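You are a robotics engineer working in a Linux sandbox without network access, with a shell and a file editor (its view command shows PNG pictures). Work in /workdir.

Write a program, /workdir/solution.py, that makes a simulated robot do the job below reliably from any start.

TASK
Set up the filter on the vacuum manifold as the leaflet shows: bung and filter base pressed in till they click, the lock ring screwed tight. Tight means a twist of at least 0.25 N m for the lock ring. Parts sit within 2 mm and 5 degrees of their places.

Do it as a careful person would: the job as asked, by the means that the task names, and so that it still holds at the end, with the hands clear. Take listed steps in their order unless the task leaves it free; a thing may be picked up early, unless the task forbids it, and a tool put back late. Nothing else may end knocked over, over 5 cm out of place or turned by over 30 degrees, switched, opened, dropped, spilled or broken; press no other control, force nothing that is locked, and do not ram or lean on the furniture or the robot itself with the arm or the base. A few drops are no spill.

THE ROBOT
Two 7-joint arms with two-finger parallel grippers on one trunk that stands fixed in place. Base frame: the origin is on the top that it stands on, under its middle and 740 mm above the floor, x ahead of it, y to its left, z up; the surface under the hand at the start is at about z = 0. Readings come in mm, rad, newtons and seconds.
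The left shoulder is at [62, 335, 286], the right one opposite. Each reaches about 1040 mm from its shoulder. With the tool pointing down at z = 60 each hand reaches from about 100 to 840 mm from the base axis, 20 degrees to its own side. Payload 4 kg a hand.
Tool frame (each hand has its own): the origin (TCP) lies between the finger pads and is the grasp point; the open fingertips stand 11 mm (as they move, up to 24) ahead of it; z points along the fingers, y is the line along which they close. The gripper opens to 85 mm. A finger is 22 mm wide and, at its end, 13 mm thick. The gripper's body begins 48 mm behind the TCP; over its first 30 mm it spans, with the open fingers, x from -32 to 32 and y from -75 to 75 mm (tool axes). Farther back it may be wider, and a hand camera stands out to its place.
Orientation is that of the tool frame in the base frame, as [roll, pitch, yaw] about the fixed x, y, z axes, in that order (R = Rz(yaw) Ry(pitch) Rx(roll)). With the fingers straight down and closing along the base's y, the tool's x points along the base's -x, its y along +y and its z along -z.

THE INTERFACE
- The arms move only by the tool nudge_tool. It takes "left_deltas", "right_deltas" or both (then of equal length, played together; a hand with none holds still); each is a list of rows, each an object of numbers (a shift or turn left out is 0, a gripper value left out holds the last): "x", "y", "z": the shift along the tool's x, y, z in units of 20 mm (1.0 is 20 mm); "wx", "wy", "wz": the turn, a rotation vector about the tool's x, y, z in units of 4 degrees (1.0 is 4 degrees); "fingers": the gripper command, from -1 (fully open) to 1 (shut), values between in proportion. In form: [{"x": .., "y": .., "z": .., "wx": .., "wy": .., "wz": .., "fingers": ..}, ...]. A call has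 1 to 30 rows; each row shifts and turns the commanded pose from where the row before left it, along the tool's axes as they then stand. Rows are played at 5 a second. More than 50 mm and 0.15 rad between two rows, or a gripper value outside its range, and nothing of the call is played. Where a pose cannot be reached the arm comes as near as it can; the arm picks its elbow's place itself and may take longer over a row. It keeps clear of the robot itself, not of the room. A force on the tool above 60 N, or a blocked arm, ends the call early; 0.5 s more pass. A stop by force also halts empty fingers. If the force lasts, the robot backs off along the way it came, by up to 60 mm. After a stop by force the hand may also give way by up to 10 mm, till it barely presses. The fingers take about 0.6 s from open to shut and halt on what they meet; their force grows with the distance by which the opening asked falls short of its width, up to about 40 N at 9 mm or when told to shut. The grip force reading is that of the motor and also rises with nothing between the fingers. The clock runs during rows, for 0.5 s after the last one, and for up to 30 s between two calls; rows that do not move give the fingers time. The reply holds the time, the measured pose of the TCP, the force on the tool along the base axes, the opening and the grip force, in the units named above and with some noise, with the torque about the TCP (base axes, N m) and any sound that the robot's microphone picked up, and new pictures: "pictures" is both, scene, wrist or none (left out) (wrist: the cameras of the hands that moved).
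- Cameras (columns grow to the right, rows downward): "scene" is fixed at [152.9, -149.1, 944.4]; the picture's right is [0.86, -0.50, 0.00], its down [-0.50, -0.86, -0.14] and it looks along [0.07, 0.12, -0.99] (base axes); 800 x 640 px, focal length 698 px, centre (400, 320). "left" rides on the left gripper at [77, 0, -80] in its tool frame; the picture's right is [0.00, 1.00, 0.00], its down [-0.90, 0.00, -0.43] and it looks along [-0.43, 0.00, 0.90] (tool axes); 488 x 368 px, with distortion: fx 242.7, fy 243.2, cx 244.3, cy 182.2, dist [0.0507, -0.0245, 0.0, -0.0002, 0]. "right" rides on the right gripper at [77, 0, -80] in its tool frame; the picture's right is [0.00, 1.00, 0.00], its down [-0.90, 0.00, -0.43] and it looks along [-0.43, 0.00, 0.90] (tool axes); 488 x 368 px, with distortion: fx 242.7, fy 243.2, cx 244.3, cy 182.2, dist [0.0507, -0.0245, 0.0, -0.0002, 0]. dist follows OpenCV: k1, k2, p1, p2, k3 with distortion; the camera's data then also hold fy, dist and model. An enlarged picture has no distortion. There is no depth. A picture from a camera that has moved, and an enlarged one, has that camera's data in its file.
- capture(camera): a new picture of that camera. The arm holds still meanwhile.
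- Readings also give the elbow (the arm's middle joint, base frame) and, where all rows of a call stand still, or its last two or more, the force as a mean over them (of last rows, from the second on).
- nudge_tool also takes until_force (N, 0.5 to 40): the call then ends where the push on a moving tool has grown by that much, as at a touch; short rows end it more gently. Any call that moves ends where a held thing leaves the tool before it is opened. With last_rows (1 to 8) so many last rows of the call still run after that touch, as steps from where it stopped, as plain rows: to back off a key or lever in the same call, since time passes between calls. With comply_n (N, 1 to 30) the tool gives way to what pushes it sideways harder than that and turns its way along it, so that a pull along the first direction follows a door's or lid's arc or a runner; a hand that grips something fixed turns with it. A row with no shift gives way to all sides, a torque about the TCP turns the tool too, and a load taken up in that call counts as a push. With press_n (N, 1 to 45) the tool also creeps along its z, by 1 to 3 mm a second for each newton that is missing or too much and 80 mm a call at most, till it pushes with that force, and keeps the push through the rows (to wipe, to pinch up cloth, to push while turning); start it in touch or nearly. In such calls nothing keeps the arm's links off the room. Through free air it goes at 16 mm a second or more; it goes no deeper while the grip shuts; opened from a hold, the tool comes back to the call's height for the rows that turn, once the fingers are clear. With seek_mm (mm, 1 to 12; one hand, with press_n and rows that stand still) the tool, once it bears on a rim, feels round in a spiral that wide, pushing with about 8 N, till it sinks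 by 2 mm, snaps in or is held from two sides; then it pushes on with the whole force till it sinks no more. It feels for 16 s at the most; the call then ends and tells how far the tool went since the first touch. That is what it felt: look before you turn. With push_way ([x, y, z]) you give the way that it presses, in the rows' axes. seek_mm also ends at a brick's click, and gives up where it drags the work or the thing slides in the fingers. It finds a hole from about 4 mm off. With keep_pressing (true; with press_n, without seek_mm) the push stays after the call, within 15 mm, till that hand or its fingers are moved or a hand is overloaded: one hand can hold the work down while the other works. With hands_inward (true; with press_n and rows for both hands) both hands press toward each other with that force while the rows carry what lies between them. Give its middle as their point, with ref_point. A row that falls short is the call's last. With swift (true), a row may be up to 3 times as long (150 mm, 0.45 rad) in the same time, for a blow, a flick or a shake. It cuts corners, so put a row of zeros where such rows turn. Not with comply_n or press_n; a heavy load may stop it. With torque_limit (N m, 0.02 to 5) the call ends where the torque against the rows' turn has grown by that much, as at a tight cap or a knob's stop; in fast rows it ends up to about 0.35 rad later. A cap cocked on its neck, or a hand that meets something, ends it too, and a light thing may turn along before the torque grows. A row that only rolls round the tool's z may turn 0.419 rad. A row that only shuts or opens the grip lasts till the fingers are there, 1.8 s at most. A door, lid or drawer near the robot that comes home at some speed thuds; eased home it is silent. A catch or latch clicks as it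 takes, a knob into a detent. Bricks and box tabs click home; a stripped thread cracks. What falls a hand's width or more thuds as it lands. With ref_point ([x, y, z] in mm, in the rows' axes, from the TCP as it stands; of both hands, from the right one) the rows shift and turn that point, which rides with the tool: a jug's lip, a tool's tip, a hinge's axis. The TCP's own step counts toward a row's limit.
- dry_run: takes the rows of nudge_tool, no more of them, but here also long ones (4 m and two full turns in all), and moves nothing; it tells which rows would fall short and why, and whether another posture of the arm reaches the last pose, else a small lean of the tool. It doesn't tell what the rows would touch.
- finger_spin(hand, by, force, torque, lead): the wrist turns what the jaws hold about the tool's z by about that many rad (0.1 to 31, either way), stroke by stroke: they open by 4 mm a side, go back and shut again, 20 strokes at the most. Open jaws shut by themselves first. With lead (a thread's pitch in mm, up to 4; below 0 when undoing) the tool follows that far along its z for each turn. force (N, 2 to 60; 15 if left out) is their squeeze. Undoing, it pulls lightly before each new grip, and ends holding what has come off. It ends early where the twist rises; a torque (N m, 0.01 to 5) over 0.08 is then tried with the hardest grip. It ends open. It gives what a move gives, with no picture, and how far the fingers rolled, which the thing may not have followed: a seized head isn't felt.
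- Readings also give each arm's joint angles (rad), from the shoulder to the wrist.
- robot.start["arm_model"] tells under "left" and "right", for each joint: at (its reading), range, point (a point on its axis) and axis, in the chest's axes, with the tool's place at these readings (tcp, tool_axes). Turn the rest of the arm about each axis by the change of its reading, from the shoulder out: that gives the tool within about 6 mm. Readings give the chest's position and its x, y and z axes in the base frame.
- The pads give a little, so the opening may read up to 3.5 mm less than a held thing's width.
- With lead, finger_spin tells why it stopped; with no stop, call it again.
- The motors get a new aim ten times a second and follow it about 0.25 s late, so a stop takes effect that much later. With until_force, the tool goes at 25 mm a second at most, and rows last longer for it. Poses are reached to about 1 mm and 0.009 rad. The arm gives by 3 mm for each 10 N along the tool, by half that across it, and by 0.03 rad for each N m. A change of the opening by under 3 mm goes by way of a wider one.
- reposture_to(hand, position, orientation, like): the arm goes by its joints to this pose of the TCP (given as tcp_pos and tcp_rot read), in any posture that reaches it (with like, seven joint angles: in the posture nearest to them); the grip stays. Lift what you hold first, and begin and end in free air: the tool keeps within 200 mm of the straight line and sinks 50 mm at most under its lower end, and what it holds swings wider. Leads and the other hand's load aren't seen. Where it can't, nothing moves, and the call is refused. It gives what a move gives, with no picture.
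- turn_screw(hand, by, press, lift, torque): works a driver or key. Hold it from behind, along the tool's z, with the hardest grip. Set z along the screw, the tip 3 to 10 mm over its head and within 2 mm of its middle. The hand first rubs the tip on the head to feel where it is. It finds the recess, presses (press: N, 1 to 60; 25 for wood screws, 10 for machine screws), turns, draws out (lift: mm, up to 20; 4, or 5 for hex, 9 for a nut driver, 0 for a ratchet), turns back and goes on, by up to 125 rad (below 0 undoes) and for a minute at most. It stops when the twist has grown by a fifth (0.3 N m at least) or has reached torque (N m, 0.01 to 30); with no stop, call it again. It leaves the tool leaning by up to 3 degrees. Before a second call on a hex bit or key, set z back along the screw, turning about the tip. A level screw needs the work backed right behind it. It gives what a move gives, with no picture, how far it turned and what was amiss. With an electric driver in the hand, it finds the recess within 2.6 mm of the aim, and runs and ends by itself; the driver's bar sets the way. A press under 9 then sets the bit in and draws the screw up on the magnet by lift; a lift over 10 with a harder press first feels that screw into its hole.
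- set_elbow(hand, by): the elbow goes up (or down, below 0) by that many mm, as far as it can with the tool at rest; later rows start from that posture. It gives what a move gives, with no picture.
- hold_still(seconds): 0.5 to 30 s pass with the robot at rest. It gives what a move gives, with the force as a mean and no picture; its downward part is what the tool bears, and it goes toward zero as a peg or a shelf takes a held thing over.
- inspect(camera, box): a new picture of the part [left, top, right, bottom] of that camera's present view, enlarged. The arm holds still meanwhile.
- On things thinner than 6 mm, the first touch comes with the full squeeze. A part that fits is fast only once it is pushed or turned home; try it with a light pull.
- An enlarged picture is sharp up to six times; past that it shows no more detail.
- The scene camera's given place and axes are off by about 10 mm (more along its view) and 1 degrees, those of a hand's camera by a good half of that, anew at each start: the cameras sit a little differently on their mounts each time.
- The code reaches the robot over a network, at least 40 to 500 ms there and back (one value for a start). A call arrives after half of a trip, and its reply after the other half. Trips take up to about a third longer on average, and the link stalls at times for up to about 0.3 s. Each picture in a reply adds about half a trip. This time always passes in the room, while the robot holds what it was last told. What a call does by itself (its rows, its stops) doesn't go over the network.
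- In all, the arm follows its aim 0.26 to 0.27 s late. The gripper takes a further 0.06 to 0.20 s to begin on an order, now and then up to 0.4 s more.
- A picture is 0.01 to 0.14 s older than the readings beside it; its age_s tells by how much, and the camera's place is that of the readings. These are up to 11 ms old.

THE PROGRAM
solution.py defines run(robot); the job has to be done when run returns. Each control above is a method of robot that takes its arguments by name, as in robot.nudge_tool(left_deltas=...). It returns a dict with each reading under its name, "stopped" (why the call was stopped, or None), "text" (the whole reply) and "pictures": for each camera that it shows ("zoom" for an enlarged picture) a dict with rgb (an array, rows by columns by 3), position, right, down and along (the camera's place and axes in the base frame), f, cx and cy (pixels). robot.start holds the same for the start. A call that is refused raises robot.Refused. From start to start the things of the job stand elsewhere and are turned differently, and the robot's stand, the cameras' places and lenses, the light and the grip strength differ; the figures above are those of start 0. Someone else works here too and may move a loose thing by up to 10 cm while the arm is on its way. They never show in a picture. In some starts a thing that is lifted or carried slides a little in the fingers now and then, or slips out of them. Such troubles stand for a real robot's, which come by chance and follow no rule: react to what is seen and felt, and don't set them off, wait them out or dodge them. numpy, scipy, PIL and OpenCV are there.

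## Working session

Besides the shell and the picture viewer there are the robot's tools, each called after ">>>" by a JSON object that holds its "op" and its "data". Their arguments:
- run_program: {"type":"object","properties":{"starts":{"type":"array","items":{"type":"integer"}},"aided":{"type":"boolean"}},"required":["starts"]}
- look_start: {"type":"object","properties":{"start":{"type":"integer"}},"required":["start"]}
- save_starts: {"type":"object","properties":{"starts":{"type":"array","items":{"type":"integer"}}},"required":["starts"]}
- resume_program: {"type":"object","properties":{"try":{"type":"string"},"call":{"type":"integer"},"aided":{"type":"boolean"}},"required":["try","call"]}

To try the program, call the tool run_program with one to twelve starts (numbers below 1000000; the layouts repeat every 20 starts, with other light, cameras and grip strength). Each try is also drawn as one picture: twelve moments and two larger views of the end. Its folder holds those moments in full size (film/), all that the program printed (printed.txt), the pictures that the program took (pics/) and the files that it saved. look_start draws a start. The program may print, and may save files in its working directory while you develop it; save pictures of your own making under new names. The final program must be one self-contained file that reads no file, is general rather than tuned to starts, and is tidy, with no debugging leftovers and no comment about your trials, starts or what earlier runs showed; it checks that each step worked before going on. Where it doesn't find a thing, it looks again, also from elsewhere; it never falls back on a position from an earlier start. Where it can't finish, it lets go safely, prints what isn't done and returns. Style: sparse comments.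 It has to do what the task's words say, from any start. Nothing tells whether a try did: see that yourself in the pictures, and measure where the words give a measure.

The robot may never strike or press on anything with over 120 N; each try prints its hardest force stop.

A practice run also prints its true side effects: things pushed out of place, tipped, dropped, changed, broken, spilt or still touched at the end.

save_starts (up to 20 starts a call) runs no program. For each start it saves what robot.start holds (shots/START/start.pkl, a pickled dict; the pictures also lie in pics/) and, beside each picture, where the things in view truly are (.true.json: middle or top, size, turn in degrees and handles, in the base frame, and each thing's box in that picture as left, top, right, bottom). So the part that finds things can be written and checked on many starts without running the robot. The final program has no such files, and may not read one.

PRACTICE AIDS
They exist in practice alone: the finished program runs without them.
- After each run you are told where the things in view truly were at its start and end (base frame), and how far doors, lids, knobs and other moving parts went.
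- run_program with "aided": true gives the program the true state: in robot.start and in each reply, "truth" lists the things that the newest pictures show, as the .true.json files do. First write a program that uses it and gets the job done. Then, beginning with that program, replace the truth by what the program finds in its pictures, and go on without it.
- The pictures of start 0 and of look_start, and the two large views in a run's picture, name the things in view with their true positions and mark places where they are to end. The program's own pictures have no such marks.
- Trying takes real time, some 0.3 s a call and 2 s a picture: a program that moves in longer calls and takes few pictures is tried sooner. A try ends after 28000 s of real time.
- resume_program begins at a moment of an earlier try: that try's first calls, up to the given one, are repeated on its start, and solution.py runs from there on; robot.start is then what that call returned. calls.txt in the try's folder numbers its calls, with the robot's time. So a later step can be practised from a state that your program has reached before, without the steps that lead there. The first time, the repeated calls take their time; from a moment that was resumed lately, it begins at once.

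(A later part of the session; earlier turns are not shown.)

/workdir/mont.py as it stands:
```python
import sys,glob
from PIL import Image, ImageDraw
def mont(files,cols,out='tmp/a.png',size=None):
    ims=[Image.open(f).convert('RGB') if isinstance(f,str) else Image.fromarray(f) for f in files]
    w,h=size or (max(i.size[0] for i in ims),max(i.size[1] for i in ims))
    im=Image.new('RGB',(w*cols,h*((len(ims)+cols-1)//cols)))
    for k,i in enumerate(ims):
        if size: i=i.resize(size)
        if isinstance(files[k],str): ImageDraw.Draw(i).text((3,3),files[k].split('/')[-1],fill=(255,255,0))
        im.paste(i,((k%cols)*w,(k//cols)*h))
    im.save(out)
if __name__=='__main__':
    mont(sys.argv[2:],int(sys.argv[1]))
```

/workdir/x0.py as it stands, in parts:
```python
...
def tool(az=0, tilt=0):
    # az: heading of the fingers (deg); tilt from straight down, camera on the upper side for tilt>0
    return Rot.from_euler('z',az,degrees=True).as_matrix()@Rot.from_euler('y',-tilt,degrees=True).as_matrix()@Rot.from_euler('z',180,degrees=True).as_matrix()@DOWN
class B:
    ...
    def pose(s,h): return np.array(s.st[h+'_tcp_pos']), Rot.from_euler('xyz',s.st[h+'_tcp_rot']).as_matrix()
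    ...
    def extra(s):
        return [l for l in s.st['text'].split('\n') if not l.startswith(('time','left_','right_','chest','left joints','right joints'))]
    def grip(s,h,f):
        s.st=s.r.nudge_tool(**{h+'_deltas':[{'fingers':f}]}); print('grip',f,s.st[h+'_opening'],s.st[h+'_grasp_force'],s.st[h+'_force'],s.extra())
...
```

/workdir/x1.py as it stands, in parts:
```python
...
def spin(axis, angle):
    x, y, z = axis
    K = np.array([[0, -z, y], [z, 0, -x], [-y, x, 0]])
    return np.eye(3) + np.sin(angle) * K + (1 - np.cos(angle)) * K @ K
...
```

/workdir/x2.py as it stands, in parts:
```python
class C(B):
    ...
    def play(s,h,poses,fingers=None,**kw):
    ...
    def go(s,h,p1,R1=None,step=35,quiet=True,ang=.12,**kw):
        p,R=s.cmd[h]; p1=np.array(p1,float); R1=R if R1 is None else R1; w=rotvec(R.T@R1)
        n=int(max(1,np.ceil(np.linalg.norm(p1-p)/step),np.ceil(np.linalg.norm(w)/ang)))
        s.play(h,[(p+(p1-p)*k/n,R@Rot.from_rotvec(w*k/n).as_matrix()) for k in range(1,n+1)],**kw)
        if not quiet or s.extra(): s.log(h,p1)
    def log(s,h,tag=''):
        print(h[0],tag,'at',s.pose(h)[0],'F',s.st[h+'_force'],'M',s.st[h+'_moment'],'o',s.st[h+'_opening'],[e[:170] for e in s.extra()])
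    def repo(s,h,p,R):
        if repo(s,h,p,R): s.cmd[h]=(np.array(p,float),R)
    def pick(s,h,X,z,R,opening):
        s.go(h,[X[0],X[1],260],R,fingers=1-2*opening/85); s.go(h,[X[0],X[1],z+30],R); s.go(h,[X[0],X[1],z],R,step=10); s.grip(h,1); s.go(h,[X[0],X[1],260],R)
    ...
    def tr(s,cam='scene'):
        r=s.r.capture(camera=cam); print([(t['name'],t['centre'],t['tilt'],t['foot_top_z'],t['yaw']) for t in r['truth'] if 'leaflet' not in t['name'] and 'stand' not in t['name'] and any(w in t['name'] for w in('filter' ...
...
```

```bash
cd /workdir; d=$(ls -d runs/* | tail -1); grep -v '^\[' $d/printed.txt | sed 's/stopped in row.*got/STOP/' | cut -c1-170 | head -32; tail -1 $d/calls.txt; python3 mont.py 3 $d/pics/*zoom.png
```

```text
repo left [330. 450. 350.] dt 3.2 err [-0.3  0.2  0.2] q [-0.41 -0.04  0.01  1.76  0.    1.42  2.78] dq [-0.07  0.01 -0.07 -0.01 -0.    0.01  0.  ] []
repo right [300.  70. 280.] dt 5.0 err [ 0.4  0.2 -0.3] q [ 1.03  0.4   0.    1.44 -0.    1.3   1.07] dq [-0.03  0.   -0.04 -0.01  0.01  0.01 -0.01] []
grip 1 33.5 20.9 [0.1, 0.4, 0.2] []
r [349.9  69.9  80. ] at [350.4  69.3  90.6] F [-0.2, 1.0, -0.2] M [-0.08, -0.03, -0.07] o 33.5 ['heard: snap', "STOP"]
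r [349.9  69.9  90.6] at [350.4  69.3  90.6] F [1.5, -2.2, 0.7] M [-0.08, 0.09, -0.04] o 33.5 []
r [349.9  69.9  92.6] at [350.4  69.4  90.6] F [3.0, -0.4, -2.9] M [-0.12, 0.04, -0.06] o 33.5 []
r [349.9  69.9  94.6] at [350.4  69.3  90.6] F [3.2, -0.3, -6.8] M [-0.09, 0.02, -0.03] o 33.5 []
r [349.9  69.9  96.6] at [349.9  69.8  96.3] F [1.1, -1.5, -1.2] M [-0.03, -0.03, 0.02] o 33.5 ['heard: pop']
r [349.9  69.9  98.6] at [349.6  70.1  97.5] F [1.8, -2.7, -0.9] M [-0.09, -0.06, 0.03] o 33.5 []
r [349.9  69.9 100.6] at [349.3  69.8 100.6] F [2.1, -1.3, -0.9] M [-0.04, -0.11, 0.0] o 33.5 []
r [349.9  69.9 103.6] at [349.5  69.8 103.8] F [-0.2, -0.1, -0.3] M [-0.01, -0.08, 0.0] o 33.5 []
r [349.9  69.9 106.6] at [349.2  70.8 106.9] F [1.0, -0.1, 0.4] M [-0.02, 0.02, 0.0] o 33.5 []
r [349.9  69.9 110.6] at [349.   70.6 110.4] F [-0.3, 0.2, -0.3] M [0.02, 0.01, 0.0] o 33.5 []
r [349.9  69.9 115.6] at [349.2  70.2 115.5] F [0.2, -0.4, -0.9] M [-0.01, 0.01, 0.01] o 33.5 []
r [349.9  69.9  80. ] at [350.2  69.4  90.5] F [0.3, -2.9, -1.1] M [0.0, -0.04, -0.06] o 33.5 ['heard: snap', "STOP"]
grip -0.3 55.2 0.1 [-0.3, -0.6, 0.3] []
grip 1 47.0 20.6 [0.4, -0.5, -0.3] []
r [349.9  69.9 115. ] at [349.2  71.1 127.1] F [0.5, -0.6, 1.3] M [0.03, -0.03, -0.01] o 47.0 ['heard: snap, pop', "STOP"]
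r [349.9  69.9 127.1] at [349.2  70.2 126.9] F [0.4, -0.5, -0.2] M [0.01, 0.01, -0.02] o 47.0 []
r [349.9  69.9 129.1] at [349.3  70.2 128.9] F [0.5, -0.7, -1.2] M [0.03, -0.04, 0.01] o 47.0 []
r [349.9  69.9 131.1] at [349.2  70.3 131.7] F [-0.1, 1.0, -0.5] M [0.05, -0.05, -0.01] o 47.0 []
r [349.9  69.9 133.1] at [349.5  69.8 133.1] F [-0.2, 1.0, -0.6] M [0.04, -0.05, -0.04] o 47.0 []
r [349.9  69.9 135.1] at [349.4  70.2 134.8] F [0.2, 1.0, -0.7] M [0.07, -0.05, -0.01] o 47.0 []
r [349.9  69.9 137.1] at [349.3  69.9 136.9] F [0.1, -0.3, -0.7] M [0.01, -0.01, -0.07] o 47.0 []
r [349.9  69.9 140.1] at [349.2  70.  140.4] F [0.6, 1.7, -1.5] M [0.07, -0.05, -0.02] o 47.0 []
r [349.9  69.9 143.1] at [349.3  70.  143.1] F [-0.3, -0.4, -0.6] M [0.01, 0.0, 0.02] o 47.0 []
r [349.9  69.9 115. ] at [349.7  70.  126.9] F [-0.6, -1.1, 1.1] M [0.01, 0.01, -0.01] o 47.0 ["STOP"]
grip -0.6 68.0 0.0 [0.8, -1.0, -0.1] []
grip 1 30.8 21.5 [0.4, -0.6, 0.0] []
r [349.9  69.9 140. ] at [349.9  69.4 149.5] F [0.5, -0.6, 0.7] M [0.01, -0.06, 0.02] o 30.8 ["STOP"]
grip -0.1 46.2 0.0 [0.3, -0.3, -1.1] []
grip 1 38.8 20.7 [-0.1, 0.0, 0.5] []
76 92.6 s inspect
```

View /workdir/tmp/a.png

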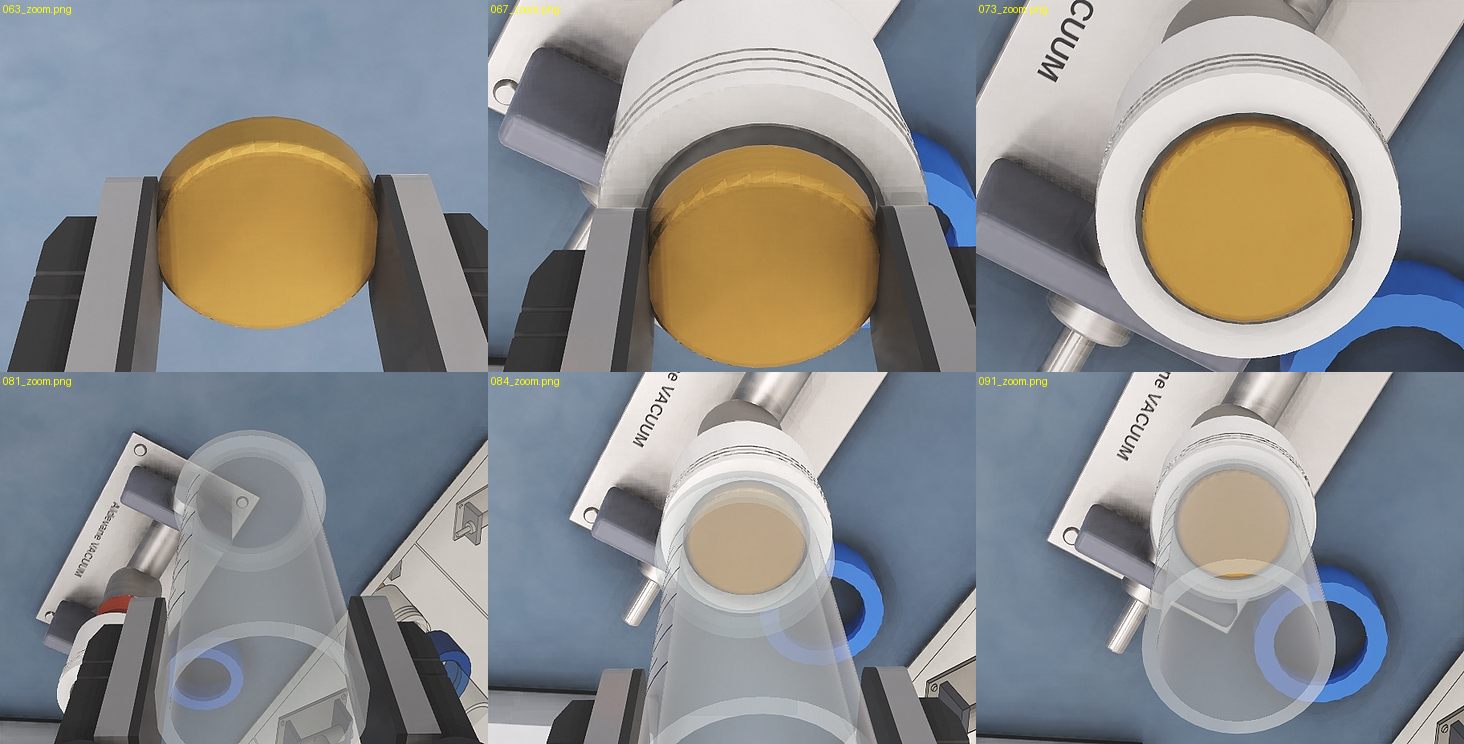

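```bash
cd /workdir; sed -i "s/\[e\[:170\] for e in s.extra()\]/[('STOP' if 'as was asked' in e else e[:170]) for e in s.extra()]/" x2.py; cat >> x2.py <<'EOF'
def ramp(b,h,d,n,turn=0,stop='heard',show=1):
    for k in range(n):
        p,R=b.cmd[h]; b.play(h,[(p+d,spin((0,0,1),np.radians(turn))@R)]*1+[(p+d,spin((0,0,1),np.radians(turn))@R)]*3)
        if b.extra() or k%show==0: b.log(h,k)
        if stop in b.st['text']: return True
EOF
cat x0.py x1.py x2.py > solution.py; cat >> solution.py <<'EOF'
def run(robot):
    b=C(robot); h='right'; R=tool(120,0)
    b.repo('left',[330,450,350],tool(225,0))
    b.repo(h,[300,70,280],R)
    b.pick(h,[208.2,182.4],42.5,R,55)
    b.go(h,[*P,260]); b.go(h,[*P,113]); b.go(h,[*P,92.5],step=3)
    ramp(b,h,[0,0,-.5],16)
    b.go(h,[*P,b.pose(h)[0][2]]); b.grip(h,-.3); b.go(h,[*P,260])
    b.pick(h,[246.6,9.6],72,R,70)
    b.go(h,[*P,260]); b.go(h,[*P,154]); b.go(h,[*P,129],step=3)
    ramp(b,h,[0,0,-.5],20)
    b.go(h,[*P,b.pose(h)[0][2]],quiet=False); p0,R0=b.cmd[h]
    print('lateral'); ramp(b,h,[.4,0,0],20); b.go(h,p0,quiet=False)
    print('press'); ramp(b,h,[0,0,-.7],12); b.go(h,p0,quiet=False)
    print('twist'); ramp(b,h,[0,0,0],20,-.4); b.go(h,p0,R0,quiet=False)
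    print('press'); ramp(b,h,[0,0,-.7],12); b.go(h,p0,quiet=False)
    print('pull'); ramp(b,h,[0,0,.7],12); b.tr(h)
EOF
```

```text
(no output)
```

>>> {"op": "run_program", "data": {"starts": [16], "aided": true}}

```text
start 16: the program ran to its end; ended at 143 s after 100 calls; force stops 0; side effects: mf holder is still touched; picture: runs/013_start16/film.png
truly, at the start (base frame, mm): sintered filter disc middle [312.0, -151.0, 42.0], turned -64.0 degrees; filter funnel middle [344.0, 217.0, 43.0], turned -66.0 degrees; rubber bung middle [208.0, 183.0, 15.0], turned -78.0 degrees; filter base middle [246.0, 10.0, 36.0], turned -27.0 degrees; lock ring middle [428.0, 13.0, 11.0], turned 68.0 degrees; filter leaflet middle [588.0, 73.0, 133.0], turned -91.0 degrees; filter parts stand middle [343.0, -136.0, 19.0], turned -64.0 degrees; clear case cover middle [422.0, 465.0, 52.0], turned -90.0 degrees; test vial middle [295.0, 420.0, 31.0], turned -90.0 degrees; test vial middle [295.0, 490.0, 31.0], turned -90.0 degrees; black vial cap middle [235.0, 420.0, 7.0], turned -90.0 degrees
truly, at the end (base frame, mm): sintered filter disc middle [312.0, -151.0, 42.0], turned -64.0 degrees; filter funnel middle [344.0, 217.0, 43.0], turned -66.0 degrees; rubber bung middle [350.0, 69.0, 72.0], turned -75.0 degrees; filter base middle [350.0, 69.0, 99.0], turned -27.0 degrees; lock ring middle [428.0, 13.0, 11.0], turned 68.0 degrees; filter leaflet middle [588.0, 73.0, 133.0], turned -91.0 degrees; filter parts stand middle [343.0, -136.0, 19.0], turned -64.0 degrees; clear case cover middle [422.0, 465.0, 52.0], turned -90.0 degrees; test vial middle [295.0, 420.0, 31.0], turned -90.0 degrees; test vial middle [295.0, 490.0, 31.0],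 turned -90.0 degrees; test vial middle [295.0, 560.0, 31.0], turned -90.0 degrees; black vial cap middle [235.0, 420.0, 7.0], turned -90.0 degrees; black vial cap middle [235.0, 490.0, 7.0], turned -90.0 degrees; black vial cap middle [235.0, 560.0, 7.0], turned -90.0 degrees; test kit case middle [350.0, 740.0, 16.0], turned -90.0 degrees
 46.7 []
r 19 at [349.8  70.  127.1] F [0.0, 0.8, 0.3] M [-0.01, -0.02, -0.03] o 46.7 []
r [349.9  69.9 126.3] at [349.8  70.1 127.1] F [-1.3, 0.4, 0.9] M [-0.01, 0.02, 0.0] o 46.7 []
press
r 0 at [349.8  69.7 126.6] F [-0.5, 0.5, 2.2] M [0.04, 0.0, -0.01] o 46.7 []
r 1 at [349.7  69.9 126.1] F [0.0, 1.0, 3.1] M [0.03, 0.01, -0.01] o 46.7 []
r 2 at [349.8  69.9 126.1] F [-1.0, -0.7, 5.3] M [-0.01, 0.01, 0.02] o 46.7 []
r 3 at [349.8  69.9 126.1] F [-0.3, -0.8, 4.6] M [-0.03, 0.01, -0.01] o 46.7 []
r 4 at [349.8  69.9 126.1] F [-1.2, -0.3, 6.7] M [-0.02, 0.07, 0.01] o 46.7 []
r 5 at [349.8  69.9 126.1] F [-1.5, -1.4, 8.6] M [-0.05, 0.11, 0.01] o 46.7 []
r 6 at [349.8  69.9 126.1] F [-0.5, -1.6, 8.2] M [-0.1, 0.07, -0.01] o 46.7 []
r 7 at [349.8  69.9 126.1] F [-0.8, -1.7, 10.2] M [-0.09, 0.09, -0.01] o 46.7 []
r 8 at [349.8  70.  126.1] F [-1.3, -1.1, 9.4] M [-0.12, 0.1, 0.0] o 46.7 []
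r 9 at [349.9  70.  126.1] F [-1.7, -1.2, 11.4] M [-0.06, 0.11, 0.0] o 46.7 []
r 10 at [349.9  70.  126. ] F [-2.5, -2.8, 14.4] M [-0.1, 0.14, -0.03] o 46.7 []
r 11 at [349.9  70.  126. ] F [-2.2, -2.7, 14.0] M [-0.13, 0.1, -0.04] o 46.7 []
r [349.9  69.9 126.3] at [349.8  69.9 126.1] F [1.4, 1.1, -1.1] M [0.08, -0.03, -0.01] o 46.7 []
pull
r 0 at [349.8  69.9 127.3] F [0.0, 0.1, -0.2] M [0.01, 0.01, 0.0] o 46.7 []
r 1 at [349.7  69.9 128.3] F [0.5, 0.3, -0.9] M [0.01, -0.01, 0.02] o 46.7 []
r 2 at [349.8  69.9 128.4] F [0.1, 0.5, -1.6] M [0.0, -0.03, -0.02] o 46.7 []
r 3 at [349.8  69.9 129.4] F [-0.3, 0.6, -1.7] M [0.01, 0.06, 0.01] o 46.7 []
r 4 at [349.9  69.8 130. ] F [1.0, 0.0, -0.6] M [-0.01, 0.02, 0.01] o 46.7 []
r 5 at [349.8  70.1 130.7] F [-0.6, -0.1, -0.8] M [0.04, -0.01, -0.01] o 46.7 []
r 6 at [349.8  69.8 131.4] F [-0.5, 0.1, -1.0] M [-0.02, 0.01, 0.02] o 46.7 []
r 7 at [349.9  70.  132. ] F [-0.7, -0.7, -2.2] M [0.01, 0.0, 0.01] o 46.7 []
r 8 at [349.8  69.9 132.7] F [0.4, 0.4, -0.6] M [-0.03, 0.01, 0.01] o 46.7 []
r 9 at [349.7  69.9 133.3] F [0.0, 0.0, -0.6] M [0.0, -0.01, 0.0] o 46.7 []
r 10 at [350.   69.9 134.1] F [-0.8, 0.8, -1.2] M [-0.02, 0.0, -0.01] o 46.7 []
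r 11 at [349.8  69.8 134.8] F [0.2, 0.8, -1.4] M [0.03, 0.02, 0.04] o 46.7 []
[('sintered filter disc', [312.0, -151.0, 42.0], 0, [38.0, 46.0], -64.0), ('filter funnel', [344.0, 217.0, 43.0], 0, [0.0, 85.0], -66.0), ('rubber bung', [350.0, 69.0, 72.0], 0, [57.0, 87.0], -75.0), ('filter base', [350.0, 69.0, 99.0], 0, [63.0, 135.0], -27.0), ('lock ring', [428.0, 13.0, 11.0], 0, [0.0, 21.0], 68.0)]
```

```bash
cd /workdir; d=$(ls -d runs/* | tail -1); grep -v '^\[' $d/printed.txt | cut -c1-150 | sed 's/ o 4[0-9.]* / /; s/\[\]//' | tail -n +3 | head -62; tail -1 $d/calls.txt
```

```text
grip 1 33.0 21.0 [0.0, 0.3, -0.6] 
r 0 at [349.4  70.   92.3] F [0.9, -0.5, -0.1] M [-0.01, -0.03, -0.02] o 32.8 
r 1 at [349.5  70.   92.2] F [0.4, -0.4, 0.2] M [-0.02, -0.02, -0.02] o 32.8 
r 2 at [349.5  70.   92.2] F [-0.4, 0.1, -1.2] M [-0.04, 0.01, -0.01] o 32.8 
r 3 at [349.7  69.8  91.9] F [0.6, 0.6, 1.3] M [0.02, 0.0, 0.02] o 32.8 
r 4 at [349.8  69.8  91.8] F [0.4, 0.5, 1.8] M [-0.01, 0.0, -0.01] o 32.8 
r 5 at [349.8  69.8  91.8] F [-0.2, 0.3, 2.7] M [-0.01, -0.02, 0.02] o 32.8 
r 6 at [350.2  69.8  90.8] F [-0.4, -0.5, 2.0] M [0.04, 0.06, -0.01] o 32.8 ['heard: snap']
grip -0.3 55.2 0.0 [0.3, -0.5, -0.1] 
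grip 1 46.7 20.6 [0.6, 0.0, -0.1] 
r 0 at [349.6  70.1 128.2] F [0.7, 0.3, -0.6] M [0.04, 0.0, 0.02] 
r 1 at [349.5  70.  127.8] F [-0.3, -0.1, -0.4] M [0.05, 0.01, -0.02] 
r 2 at [349.5  70.  127.4] F [-0.5, -0.9, -1.0] M [-0.01, -0.05, 0.01] 
r 3 at [349.5  70.1 127.3] F [1.1, 0.1, -0.9] M [0.02, -0.02, 0.03] 
r 4 at [349.7  70.2 127.3] F [-0.3, 0.4, 1.3] M [0.01, -0.04, -0.01] 
r 5 at [349.6  70.1 127.3] F [-0.2, 0.4, 1.8] M [-0.01, 0.04, 0.02] 
r 6 at [349.6  70.1 127.2] F [-0.5, -0.1, 2.4] M [-0.02, 0.02, 0.02] 
r 7 at [349.5  70.3 126.3] F [-0.1, 1.2, 2.5] M [0.03, -0.03, -0.01] ['heard: snap']
r [349.9  69.9 126.3] at [349.5  70.3 126.3] F [0.1, -0.3, 0.3] M [-0.01, -0.03, 0.01] 
lateral
r 0 at [349.5  70.3 126.3] F [0.1, 0.4, 0.0] M [-0.04, 0.0, 0.02] 
r 1 at [350.4  70.1 126.5] F [-1.6, 0.8, -2.1] M [0.02, 0.09, 0.03] ['heard: pop']
r [349.9  69.9 126.3] at [350.3  70.2 126.4] F [-1.0, 0.4, -1.1] M [-0.02, 0.05, 0.03] 
press
r 0 at [349.5  70.3 126. ] F [-1.3, -0.8, 0.6] M [-0.02, -0.02, 0.03] 
r 1 at [349.5  70.3 126. ] F [-1.7, -0.7, 4.0] M [0.0, -0.02, -0.02] 
r 2 at [349.5  70.3 126. ] F [-0.1, 0.0, 3.3] M [-0.05, 0.04, 0.01] 
r 3 at [349.5  70.3 126. ] F [-0.3, -1.9, 4.0] M [-0.05, 0.01, 0.02] 
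r 4 at [349.5  70.3 126. ] F [-1.2, -0.8, 5.1] M [-0.07, 0.05, -0.02] 
r 5 at [349.5  70.3 126. ] F [-0.2, 0.0, 5.6] M [-0.07, 0.03, 0.01] 
r 6 at [349.6  70.3 126. ] F [-2.1, 0.6, 7.6] M [-0.08, 0.05, 0.0] 
r 7 at [349.6  70.4 126. ] F [-1.4, -2.8, 9.8] M [-0.11, 0.08, 0.0] 
r 8 at [349.6  70.4 126. ] F [-1.4, -2.1, 10.1] M [-0.08, 0.06, -0.03] 
r 9 at [349.6  70.4 126. ] F [-1.7, -0.9, 11.0] M [-0.1, 0.08, -0.04] 
r 10 at [349.6  70.4 126. ] F [-2.4, -1.4, 13.3] M [-0.14, 0.11, 0.0] 
r 11 at [349.7  70.4 126. ] F [-3.3, -1.9, 15.4] M [-0.14, 0.16, -0.02] 
r [349.9  69.9 126.3] at [349.7  70.4 126. ] F [-1.1, 0.8, 0.8] M [0.01, 0.01, -0.02] 
twist
r 0 at [349.9  70.8 127. ] F [-0.2, -1.0, 0.7] M [0.02, 0.0, -0.03] 
r 1 at [349.9  70.8 126.6] F [-0.1, 0.3, 1.3] M [0.02, -0.02, -0.01] 
r 2 at [349.9  69.9 127. ] F [0.7, 0.5, 1.5] M [0.01, -0.01, 0.01] 
r 3 at [349.8  69.9 127.1] F [0.0, -0.6, 0.0] M [0.01, 0.01, -0.02] 
r 4 at [349.8  69.9 127.1] F [0.2, 0.4, 0.6] M [-0.03, 0.0, 0.01] 
r 5 at [349.9  69.9 127.1] F [0.4, 0.4, -0.4] M [0.01, 0.0, -0.01] 
r 6 at [349.9  69.9 127.1] F [0.4, 0.4, 0.2] M [-0.01, -0.02, -0.01] 
r 7 at [349.9  69.9 127.1] F [-0.7, 0.4, 0.4] M [0.02, 0.0, -0.01] 
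r 8 at [349.9  69.9 127.1] F [0.0, -0.7, 0.5] M [0.02, 0.0, 0.02] 
r 9 at [349.9  70.  127.1] F [0.2, -0.8, 0.1] M [0.01, 0.01, 0.01] 
r 10 at [349.9  70.  127.1] F [0.4, 0.0, -0.2] M [0.0, 0.05, 0.01] 
r 11 at [349.9  70.  127.1] F [0.4, -0.8, 0.1] M [0.04, 0.03, -0.02] 
r 12 at [349.9  69.5 126.9] F [-0.4, 1.4, 2.6] M [0.1, 0.01, -0.01] 
r 13 at [349.8  69.9 127. ] F [-0.4, 2.2, -0.1] M [0.12, -0.02, 0.0] 
r 14 at [349.9  69.9 127. ] F [-0.3, 0.2, 0.4] M [0.06, 0.03, 0.02] 
r 15 at [349.8  69.9 127.1] F [-0.9, -0.5, -0.5] M [0.02, 0.02, 0.01] 
r 16 at [349.8  70.  127.1] F [0.3, 0.3, 0.1] M [-0.04, 0.0, -0.01] 
r 17 at [349.8  70.  127.1] F [0.5, 0.3, 0.2] M [-0.01, 0.02, -0.02] 
r 18 at [349.8  70.  127.1] F [-0.1, 0.5, 0.0] M [-0.01, 0.02, 0.0] 
r 19 at [349.8  70.  127.1] F [0.0, 0.8, 0.3] M [-0.01, -0.02, -0.03] 
r [349.9  69.9 126.3] at [349.8  70.1 127.1] F [-1.3, 0.4, 0.9] M [-0.01, 0.02, 0.0] 
press
r 0 at [349.8  69.7 126.6] F [-0.5, 0.5, 2.2] M [0.04, 0.0, -0.01] 
r 1 at [349.7  69.9 126.1] F [0.0, 1.0, 3.1] M [0.03, 0.01, -0.01] 
100 142.8 s capture
```

```bash
cd /workdir; sed -n 1,34p runs/013_start16/calls.txt | tail -8 | tr '\n' ';'; cat >> x2.py <<'EOF'
def press(b,h,n=14):
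    for k in range(n):
        p,R=b.cmd[h]; b.play(h,[(p+[0,0,-.7],R)]*3)
        if 'heard' in b.st['text']: b.log(h,'  press')
        if b.st[h+'_force'][2]>6: break
    p,R=b.cmd[h]; b.go(h,[p[0],p[1],b.pose(h)[0][2]]); b.log(h,'  pressed')
EOF
cat x0.py x1.py x2.py > solution.py; cat >> solution.py <<'EOF'
def run(robot):
    b=C(robot); h='right'; R=tool(120,0)
    b.repo('left',[330,450,350],tool(225,0))
    b.repo(h,[300,70,280],R)
    b.pick(h,[208.2,182.4],42.5,R,55)
    b.go(h,[*P,260]); b.go(h,[*P,113]); b.go(h,[*P,92],step=3)
    press(b,h); p0,R0=b.cmd[h]
    print('twist'); ramp(b,h,[0,0,0],12,-.4); b.go(h,p0,R0,quiet=False)
    for up in (0,1.5,3,5,8):
        print('up',up); b.go(h,p0+[0,0,up],quiet=False); b.go(h,p0+[0,0,min(up,1)]); press(b,h)
    b.grip(h,-.3); b.go(h,[*P,260])
    b.pick(h,[246.6,9.6],72,R,70)
    b.go(h,[*P,260]); b.go(h,[*P,154]); b.go(h,[*P,128],step=3)
    press(b,h); p0,R0=b.cmd[h]
    print('twist'); ramp(b,h,[0,0,0],12,-.4); b.go(h,p0,R0,quiet=False)
    print('pull'); ramp(b,h,[0,0,.7],12,show=2); b.tr(h)
EOF
```

```text
27 45.2 s nudge_tool;28 47.7 s nudge_tool;29 49.1 s nudge_tool;30 50.5 s nudge_tool;31 51.9 s nudge_tool;32 53.2 s nudge_tool;33 54.6 s nudge_tool;34 56.0 s nudge_tool;
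```

>>> {"op": "run_program", "data": {"starts": [16], "aided": true}}

```text
start 16: the program ran to its end; ended at 167 s after 131 calls; force stops 0; side effects: none; picture: runs/014_start16/film.png
truly, at the start (base frame, mm): sintered filter disc middle [312.0, -151.0, 42.0], turned -64.0 degrees; filter funnel middle [344.0, 217.0, 43.0], turned -66.0 degrees; rubber bung middle [208.0, 183.0, 15.0], turned -78.0 degrees; filter base middle [246.0, 10.0, 36.0], turned -27.0 degrees; lock ring middle [428.0, 13.0, 11.0], turned 68.0 degrees; filter leaflet middle [588.0, 73.0, 133.0], turned -91.0 degrees; filter parts stand middle [343.0, -136.0, 19.0], turned -64.0 degrees; clear case cover middle [422.0, 465.0, 52.0], turned -90.0 degrees; test vial middle [295.0, 420.0, 31.0], turned -90.0 degrees; test vial middle [295.0, 490.0, 31.0], turned -90.0 degrees; black vial cap middle [235.0, 420.0, 7.0], turned -90.0 degrees
truly, at the end (base frame, mm): sintered filter disc middle [312.0, -151.0, 42.0], turned -64.0 degrees; filter funnel middle [344.0, 217.0, 43.0], turned -66.0 degrees; rubber bung middle [350.0, 70.0, 63.0], turned -76.0 degrees; filter base middle [253.0, 26.0, 24.0], turned -60.0 degrees; lock ring middle [428.0, 13.0, 11.0], turned 68.0 degrees; filter leaflet middle [588.0, 73.0, 133.0], turned -91.0 degrees; filter parts stand middle [343.0, -136.0, 19.0], turned -64.0 degrees; clear case cover middle [422.0, 465.0, 52.0], turned -90.0 degrees; test vial middle [295.0, 420.0, 31.0], turned -90.0 degrees; test vial middle [295.0, 490.0, 31.0], turned -90.0 degrees; test vial middle [295.0, 560.0, 31.0], turned -90.0 degrees; black vial cap middle [235.0, 420.0, 7.0], turned -90.0 degrees; black vial cap middle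 [235.0, 490.0, 7.0], turned -90.0 degrees; black vial cap middle [235.0, 560.0, 7.0], turned -90.0 degrees; test kit case middle [350.0, 740.0, 16.0], turned -90.0 degrees
, 0.04, 0.03] o 32.8 []
up 8
r [349.9  69.9  98.7] at [350.   69.2  99.6] F [0.1, -0.7, -1.0] M [-0.02, 0.0, -0.04] o 32.8 ['heard: pop']
r   press at [350.3  69.7  90.7] F [-1.0, 0.0, 2.8] M [-0.01, 0.0, -0.04] o 32.8 ['heard: snap']
r   pressed at [350.3  69.7  90.7] F [1.1, 0.5, 0.9] M [0.0, 0.0, 0.02] o 32.8 []
grip -0.3 55.0 0.1 [1.4, -0.3, -0.4] []
grip 1 47.0 20.8 [-0.8, 0.6, 0.4] []
r [349.9  69.9 260. ] at [350.2  69.6 259.8] F [0.2, 0.4, 0.7] M [-0.03, 0.02, 0.02] o 0.1 ['heard: thud', 'stopped in row 4 (right hand): the held thing left the tool; the commanded pose is now the measured one']
r   pressed at [349.5  70.2 118.4] F [-0.1, 0.2, -0.5] M [-0.01, -0.03, 0.01] o 0.1 []
twist
r 0 at [349.5  70.3 118.3] F [0.1, -0.8, -0.1] M [-0.02, -0.01, 0.02] o 0.1 []
r 1 at [349.5  70.3 118.3] F [-0.7, 0.3, 0.3] M [0.0, 0.03, 0.02] o 0.1 []
r 2 at [349.5  70.3 118.3] F [-0.1, 0.4, 0.1] M [-0.03, 0.0, 0.0] o 0.1 []
r 3 at [349.5  70.3 118.3] F [-1.1, -0.1, 0.3] M [0.0, 0.03, 0.01] o 0.1 []
r 4 at [349.5  70.3 118.3] F [0.7, 0.1, 0.2] M [-0.03, 0.0, 0.0] o 0.1 []
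r 5 at [349.5  70.3 118.3] F [0.2, 0.1, 0.4] M [0.0, -0.04, -0.03] o 0.1 []
r 6 at [349.5  70.3 118.3] F [0.3, -0.1, 0.4] M [-0.01, 0.0, 0.01] o 0.1 []
r 7 at [349.5  70.3 118.2] F [-0.6, -0.4, -0.2] M [-0.04, -0.02, 0.0] o 0.1 []
r 8 at [349.5  70.4 118.2] F [0.0, 0.0, -0.3] M [-0.03, 0.03, 0.02] o 0.1 []
r 9 at [349.6  70.4 118.2] F [0.1, -0.7, 0.3] M [0.0, -0.03, 0.02] o 0.1 []
r 10 at [349.6  70.3 118.2] F [0.3, 0.4, 0.9] M [0.0, 0.0, 0.0] o 0.1 []
r 11 at [349.6  70.3 118.2] F [-0.4, -0.1, 0.7] M [0.01, 0.04, 0.0] o 0.1 []
r [349.9  69.9 118.4] at [350.2  69.3 118.2] F [0.1, -0.4, -0.4] M [0.01, 0.02, 0.03] o 0.1 []
pull
r 0 at [350.3  69.6 119.3] F [-0.2, -0.5, 0.5] M [0.01, -0.01, 0.01] o 0.1 []
r 2 at [349.2  69.3 120.3] F [0.3, -0.2, -0.5] M [-0.01, 0.0, 0.03] o 0.1 []
r 4 at [349.4  70.3 121.4] F [-0.5, 0.3, -0.4] M [-0.01, 0.01, -0.04] o 0.1 []
r 6 at [349.6  70.6 123.1] F [-0.8, -0.6, 0.7] M [-0.02, 0.0, 0.01] o 0.1 []
r 8 at [349.4  70.5 125.2] F [-0.1, 0.1, 0.2] M [0.01, 0.02, 0.0] o 0.1 []
r 10 at [349.5  70.4 125.9] F [0.4, -0.6, -0.4] M [0.0, -0.01, -0.03] o 0.1 []
[('sintered filter disc', [312.0, -151.0, 42.0], 0, [38.0, 46.0], -64.0), ('filter funnel', [344.0, 217.0, 43.0], 0, [0.0, 85.0], -66.0), ('rubber bung', [350.0, 70.0, 63.0], 0, [48.0, 78.0], -76.0), ('filter base', [253.0, 26.0, 24.0], 90, [-5.0, 52.0], -60.0), ('lock ring', [428.0, 13.0, 11.0], 0, [0.0, 21.0], 68.0)]
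```

```bash
cd /workdir; d=$(ls -d runs/* | tail -1); grep -v '^\[' $d/printed.txt | cut -c1-150 | sed 's/ o 4[0-9.]* / /; s/\[\]//' | tail -n +3 | head -38; tail -1 $d/calls.txt
```

```text
grip 1 33.0 21.3 [0.2, -0.1, 0.0] 
r   press at [350.1  69.7  90.7] F [1.0, -0.3, 3.7] M [0.01, 0.03, 0.01] o 32.8 ['heard: snap']
r   pressed at [350.1  69.7  90.7] F [0.6, 0.9, -2.2] M [0.05, -0.04, -0.02] o 32.8 
twist
r 0 at [350.1  69.7  90.7] F [1.0, 0.6, -3.4] M [0.0, -0.01, -0.02] o 32.8 
r 1 at [350.1  69.7  90.7] F [0.5, 0.4, -2.6] M [-0.02, 0.03, 0.05] o 32.8 
r 2 at [350.1  69.7  90.7] F [-0.1, -0.1, -2.6] M [0.02, -0.01, 0.04] o 32.8 
r 3 at [350.1  69.7  90.7] F [-0.1, -0.2, -3.4] M [0.01, -0.01, 0.03] o 32.8 
r 4 at [350.1  69.7  90.7] F [-1.1, 0.4, -2.9] M [0.02, 0.02, 0.07] o 32.8 
r 5 at [350.1  69.7  90.7] F [0.8, 1.0, -2.3] M [0.0, 0.0, 0.04] o 32.8 
r 6 at [350.1  69.7  90.7] F [-0.3, -0.6, -2.3] M [-0.01, -0.04, 0.04] o 32.8 
r 7 at [350.1  69.7  90.7] F [0.2, 0.7, -3.9] M [0.0, 0.03, 0.03] o 32.8 
r 8 at [350.1  69.7  90.7] F [0.5, -0.4, -3.5] M [0.01, 0.02, 0.07] o 32.8 
r 9 at [350.1  69.7  90.7] F [0.9, 0.1, -2.7] M [0.02, 0.0, 0.03] o 32.8 
r 10 at [350.1  69.7  90.7] F [0.8, -0.5, 0.6] M [-0.01, -0.01, 0.01] o 32.8 
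r 11 at [350.1  69.7  90.7] F [-0.7, -0.4, -0.3] M [-0.01, -0.01, 0.06] o 32.8 
r [349.9  69.9  90.7] at [350.   69.7  90.7] F [0.4, -0.8, 1.0] M [0.0, -0.04, -0.06] o 32.8 
up 0
r [349.9  69.9  90.7] at [350.   69.7  90.7] F [0.5, -0.2, 0.5] M [0.01, -0.02, -0.02] o 32.8 
r   pressed at [350.   69.7  90.7] F [-0.4, -0.2, -1.0] M [0.02, -0.05, -0.04] o 32.8 
up 1.5
r [349.9  69.9  92.2] at [350.   69.7  90.7] F [0.6, 1.0, -5.0] M [0.0, -0.03, -0.01] o 32.8 
r   pressed at [350.   69.7  90.7] F [2.6, 0.3, 0.6] M [-0.01, -0.04, -0.01] o 32.8 
up 3
r [349.9  69.9  93.7] at [350.   69.7  90.7] F [1.7, 0.6, -5.0] M [0.06, -0.08, -0.05] o 32.8 
r   pressed at [350.   69.7  90.7] F [0.7, 0.1, -2.2] M [0.03, -0.02, -0.05] o 32.8 
up 5
r [349.9  69.9  95.7] at [349.8  70.   96.6] F [0.1, 0.7, -0.5] M [0.02, 0.01, 0.0] o 32.8 ['heard: pop']
r   press at [350.1  69.7  90.6] F [0.3, 0.6, 3.2] M [-0.01, 0.04, 0.01] o 32.8 ['heard: snap']
r   pressed at [350.1  69.7  90.6] F [-0.2, 0.6, 1.0] M [0.02, 0.04, 0.03] o 32.8 
up 8
r [349.9  69.9  98.7] at [350.   69.2  99.6] F [0.1, -0.7, -1.0] M [-0.02, 0.0, -0.04] o 32.8 ['heard: pop']
r   press at [350.3  69.7  90.7] F [-1.0, 0.0, 2.8] M [-0.01, 0.0, -0.04] o 32.8 ['heard: snap']
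r   pressed at [350.3  69.7  90.7] F [1.1, 0.5, 0.9] M [0.0, 0.0, 0.02] o 32.8 
grip -0.3 55.0 0.1 [1.4, -0.3, -0.4] 
grip 1 47.0 20.8 [-0.8, 0.6, 0.4] 
r [349.9  69.9 260. ] at [350.2  69.6 259.8] F [0.2, 0.4, 0.7] M [-0.03, 0.02, 0.02] o 0.1 ['heard: thud', 'stopped in row 4 (right hand): the held th
r   pressed at [349.5  70.2 118.4] F [-0.1, 0.2, -0.5] M [-0.01, -0.03, 0.01] o 0.1 
131 167.3 s capture
```

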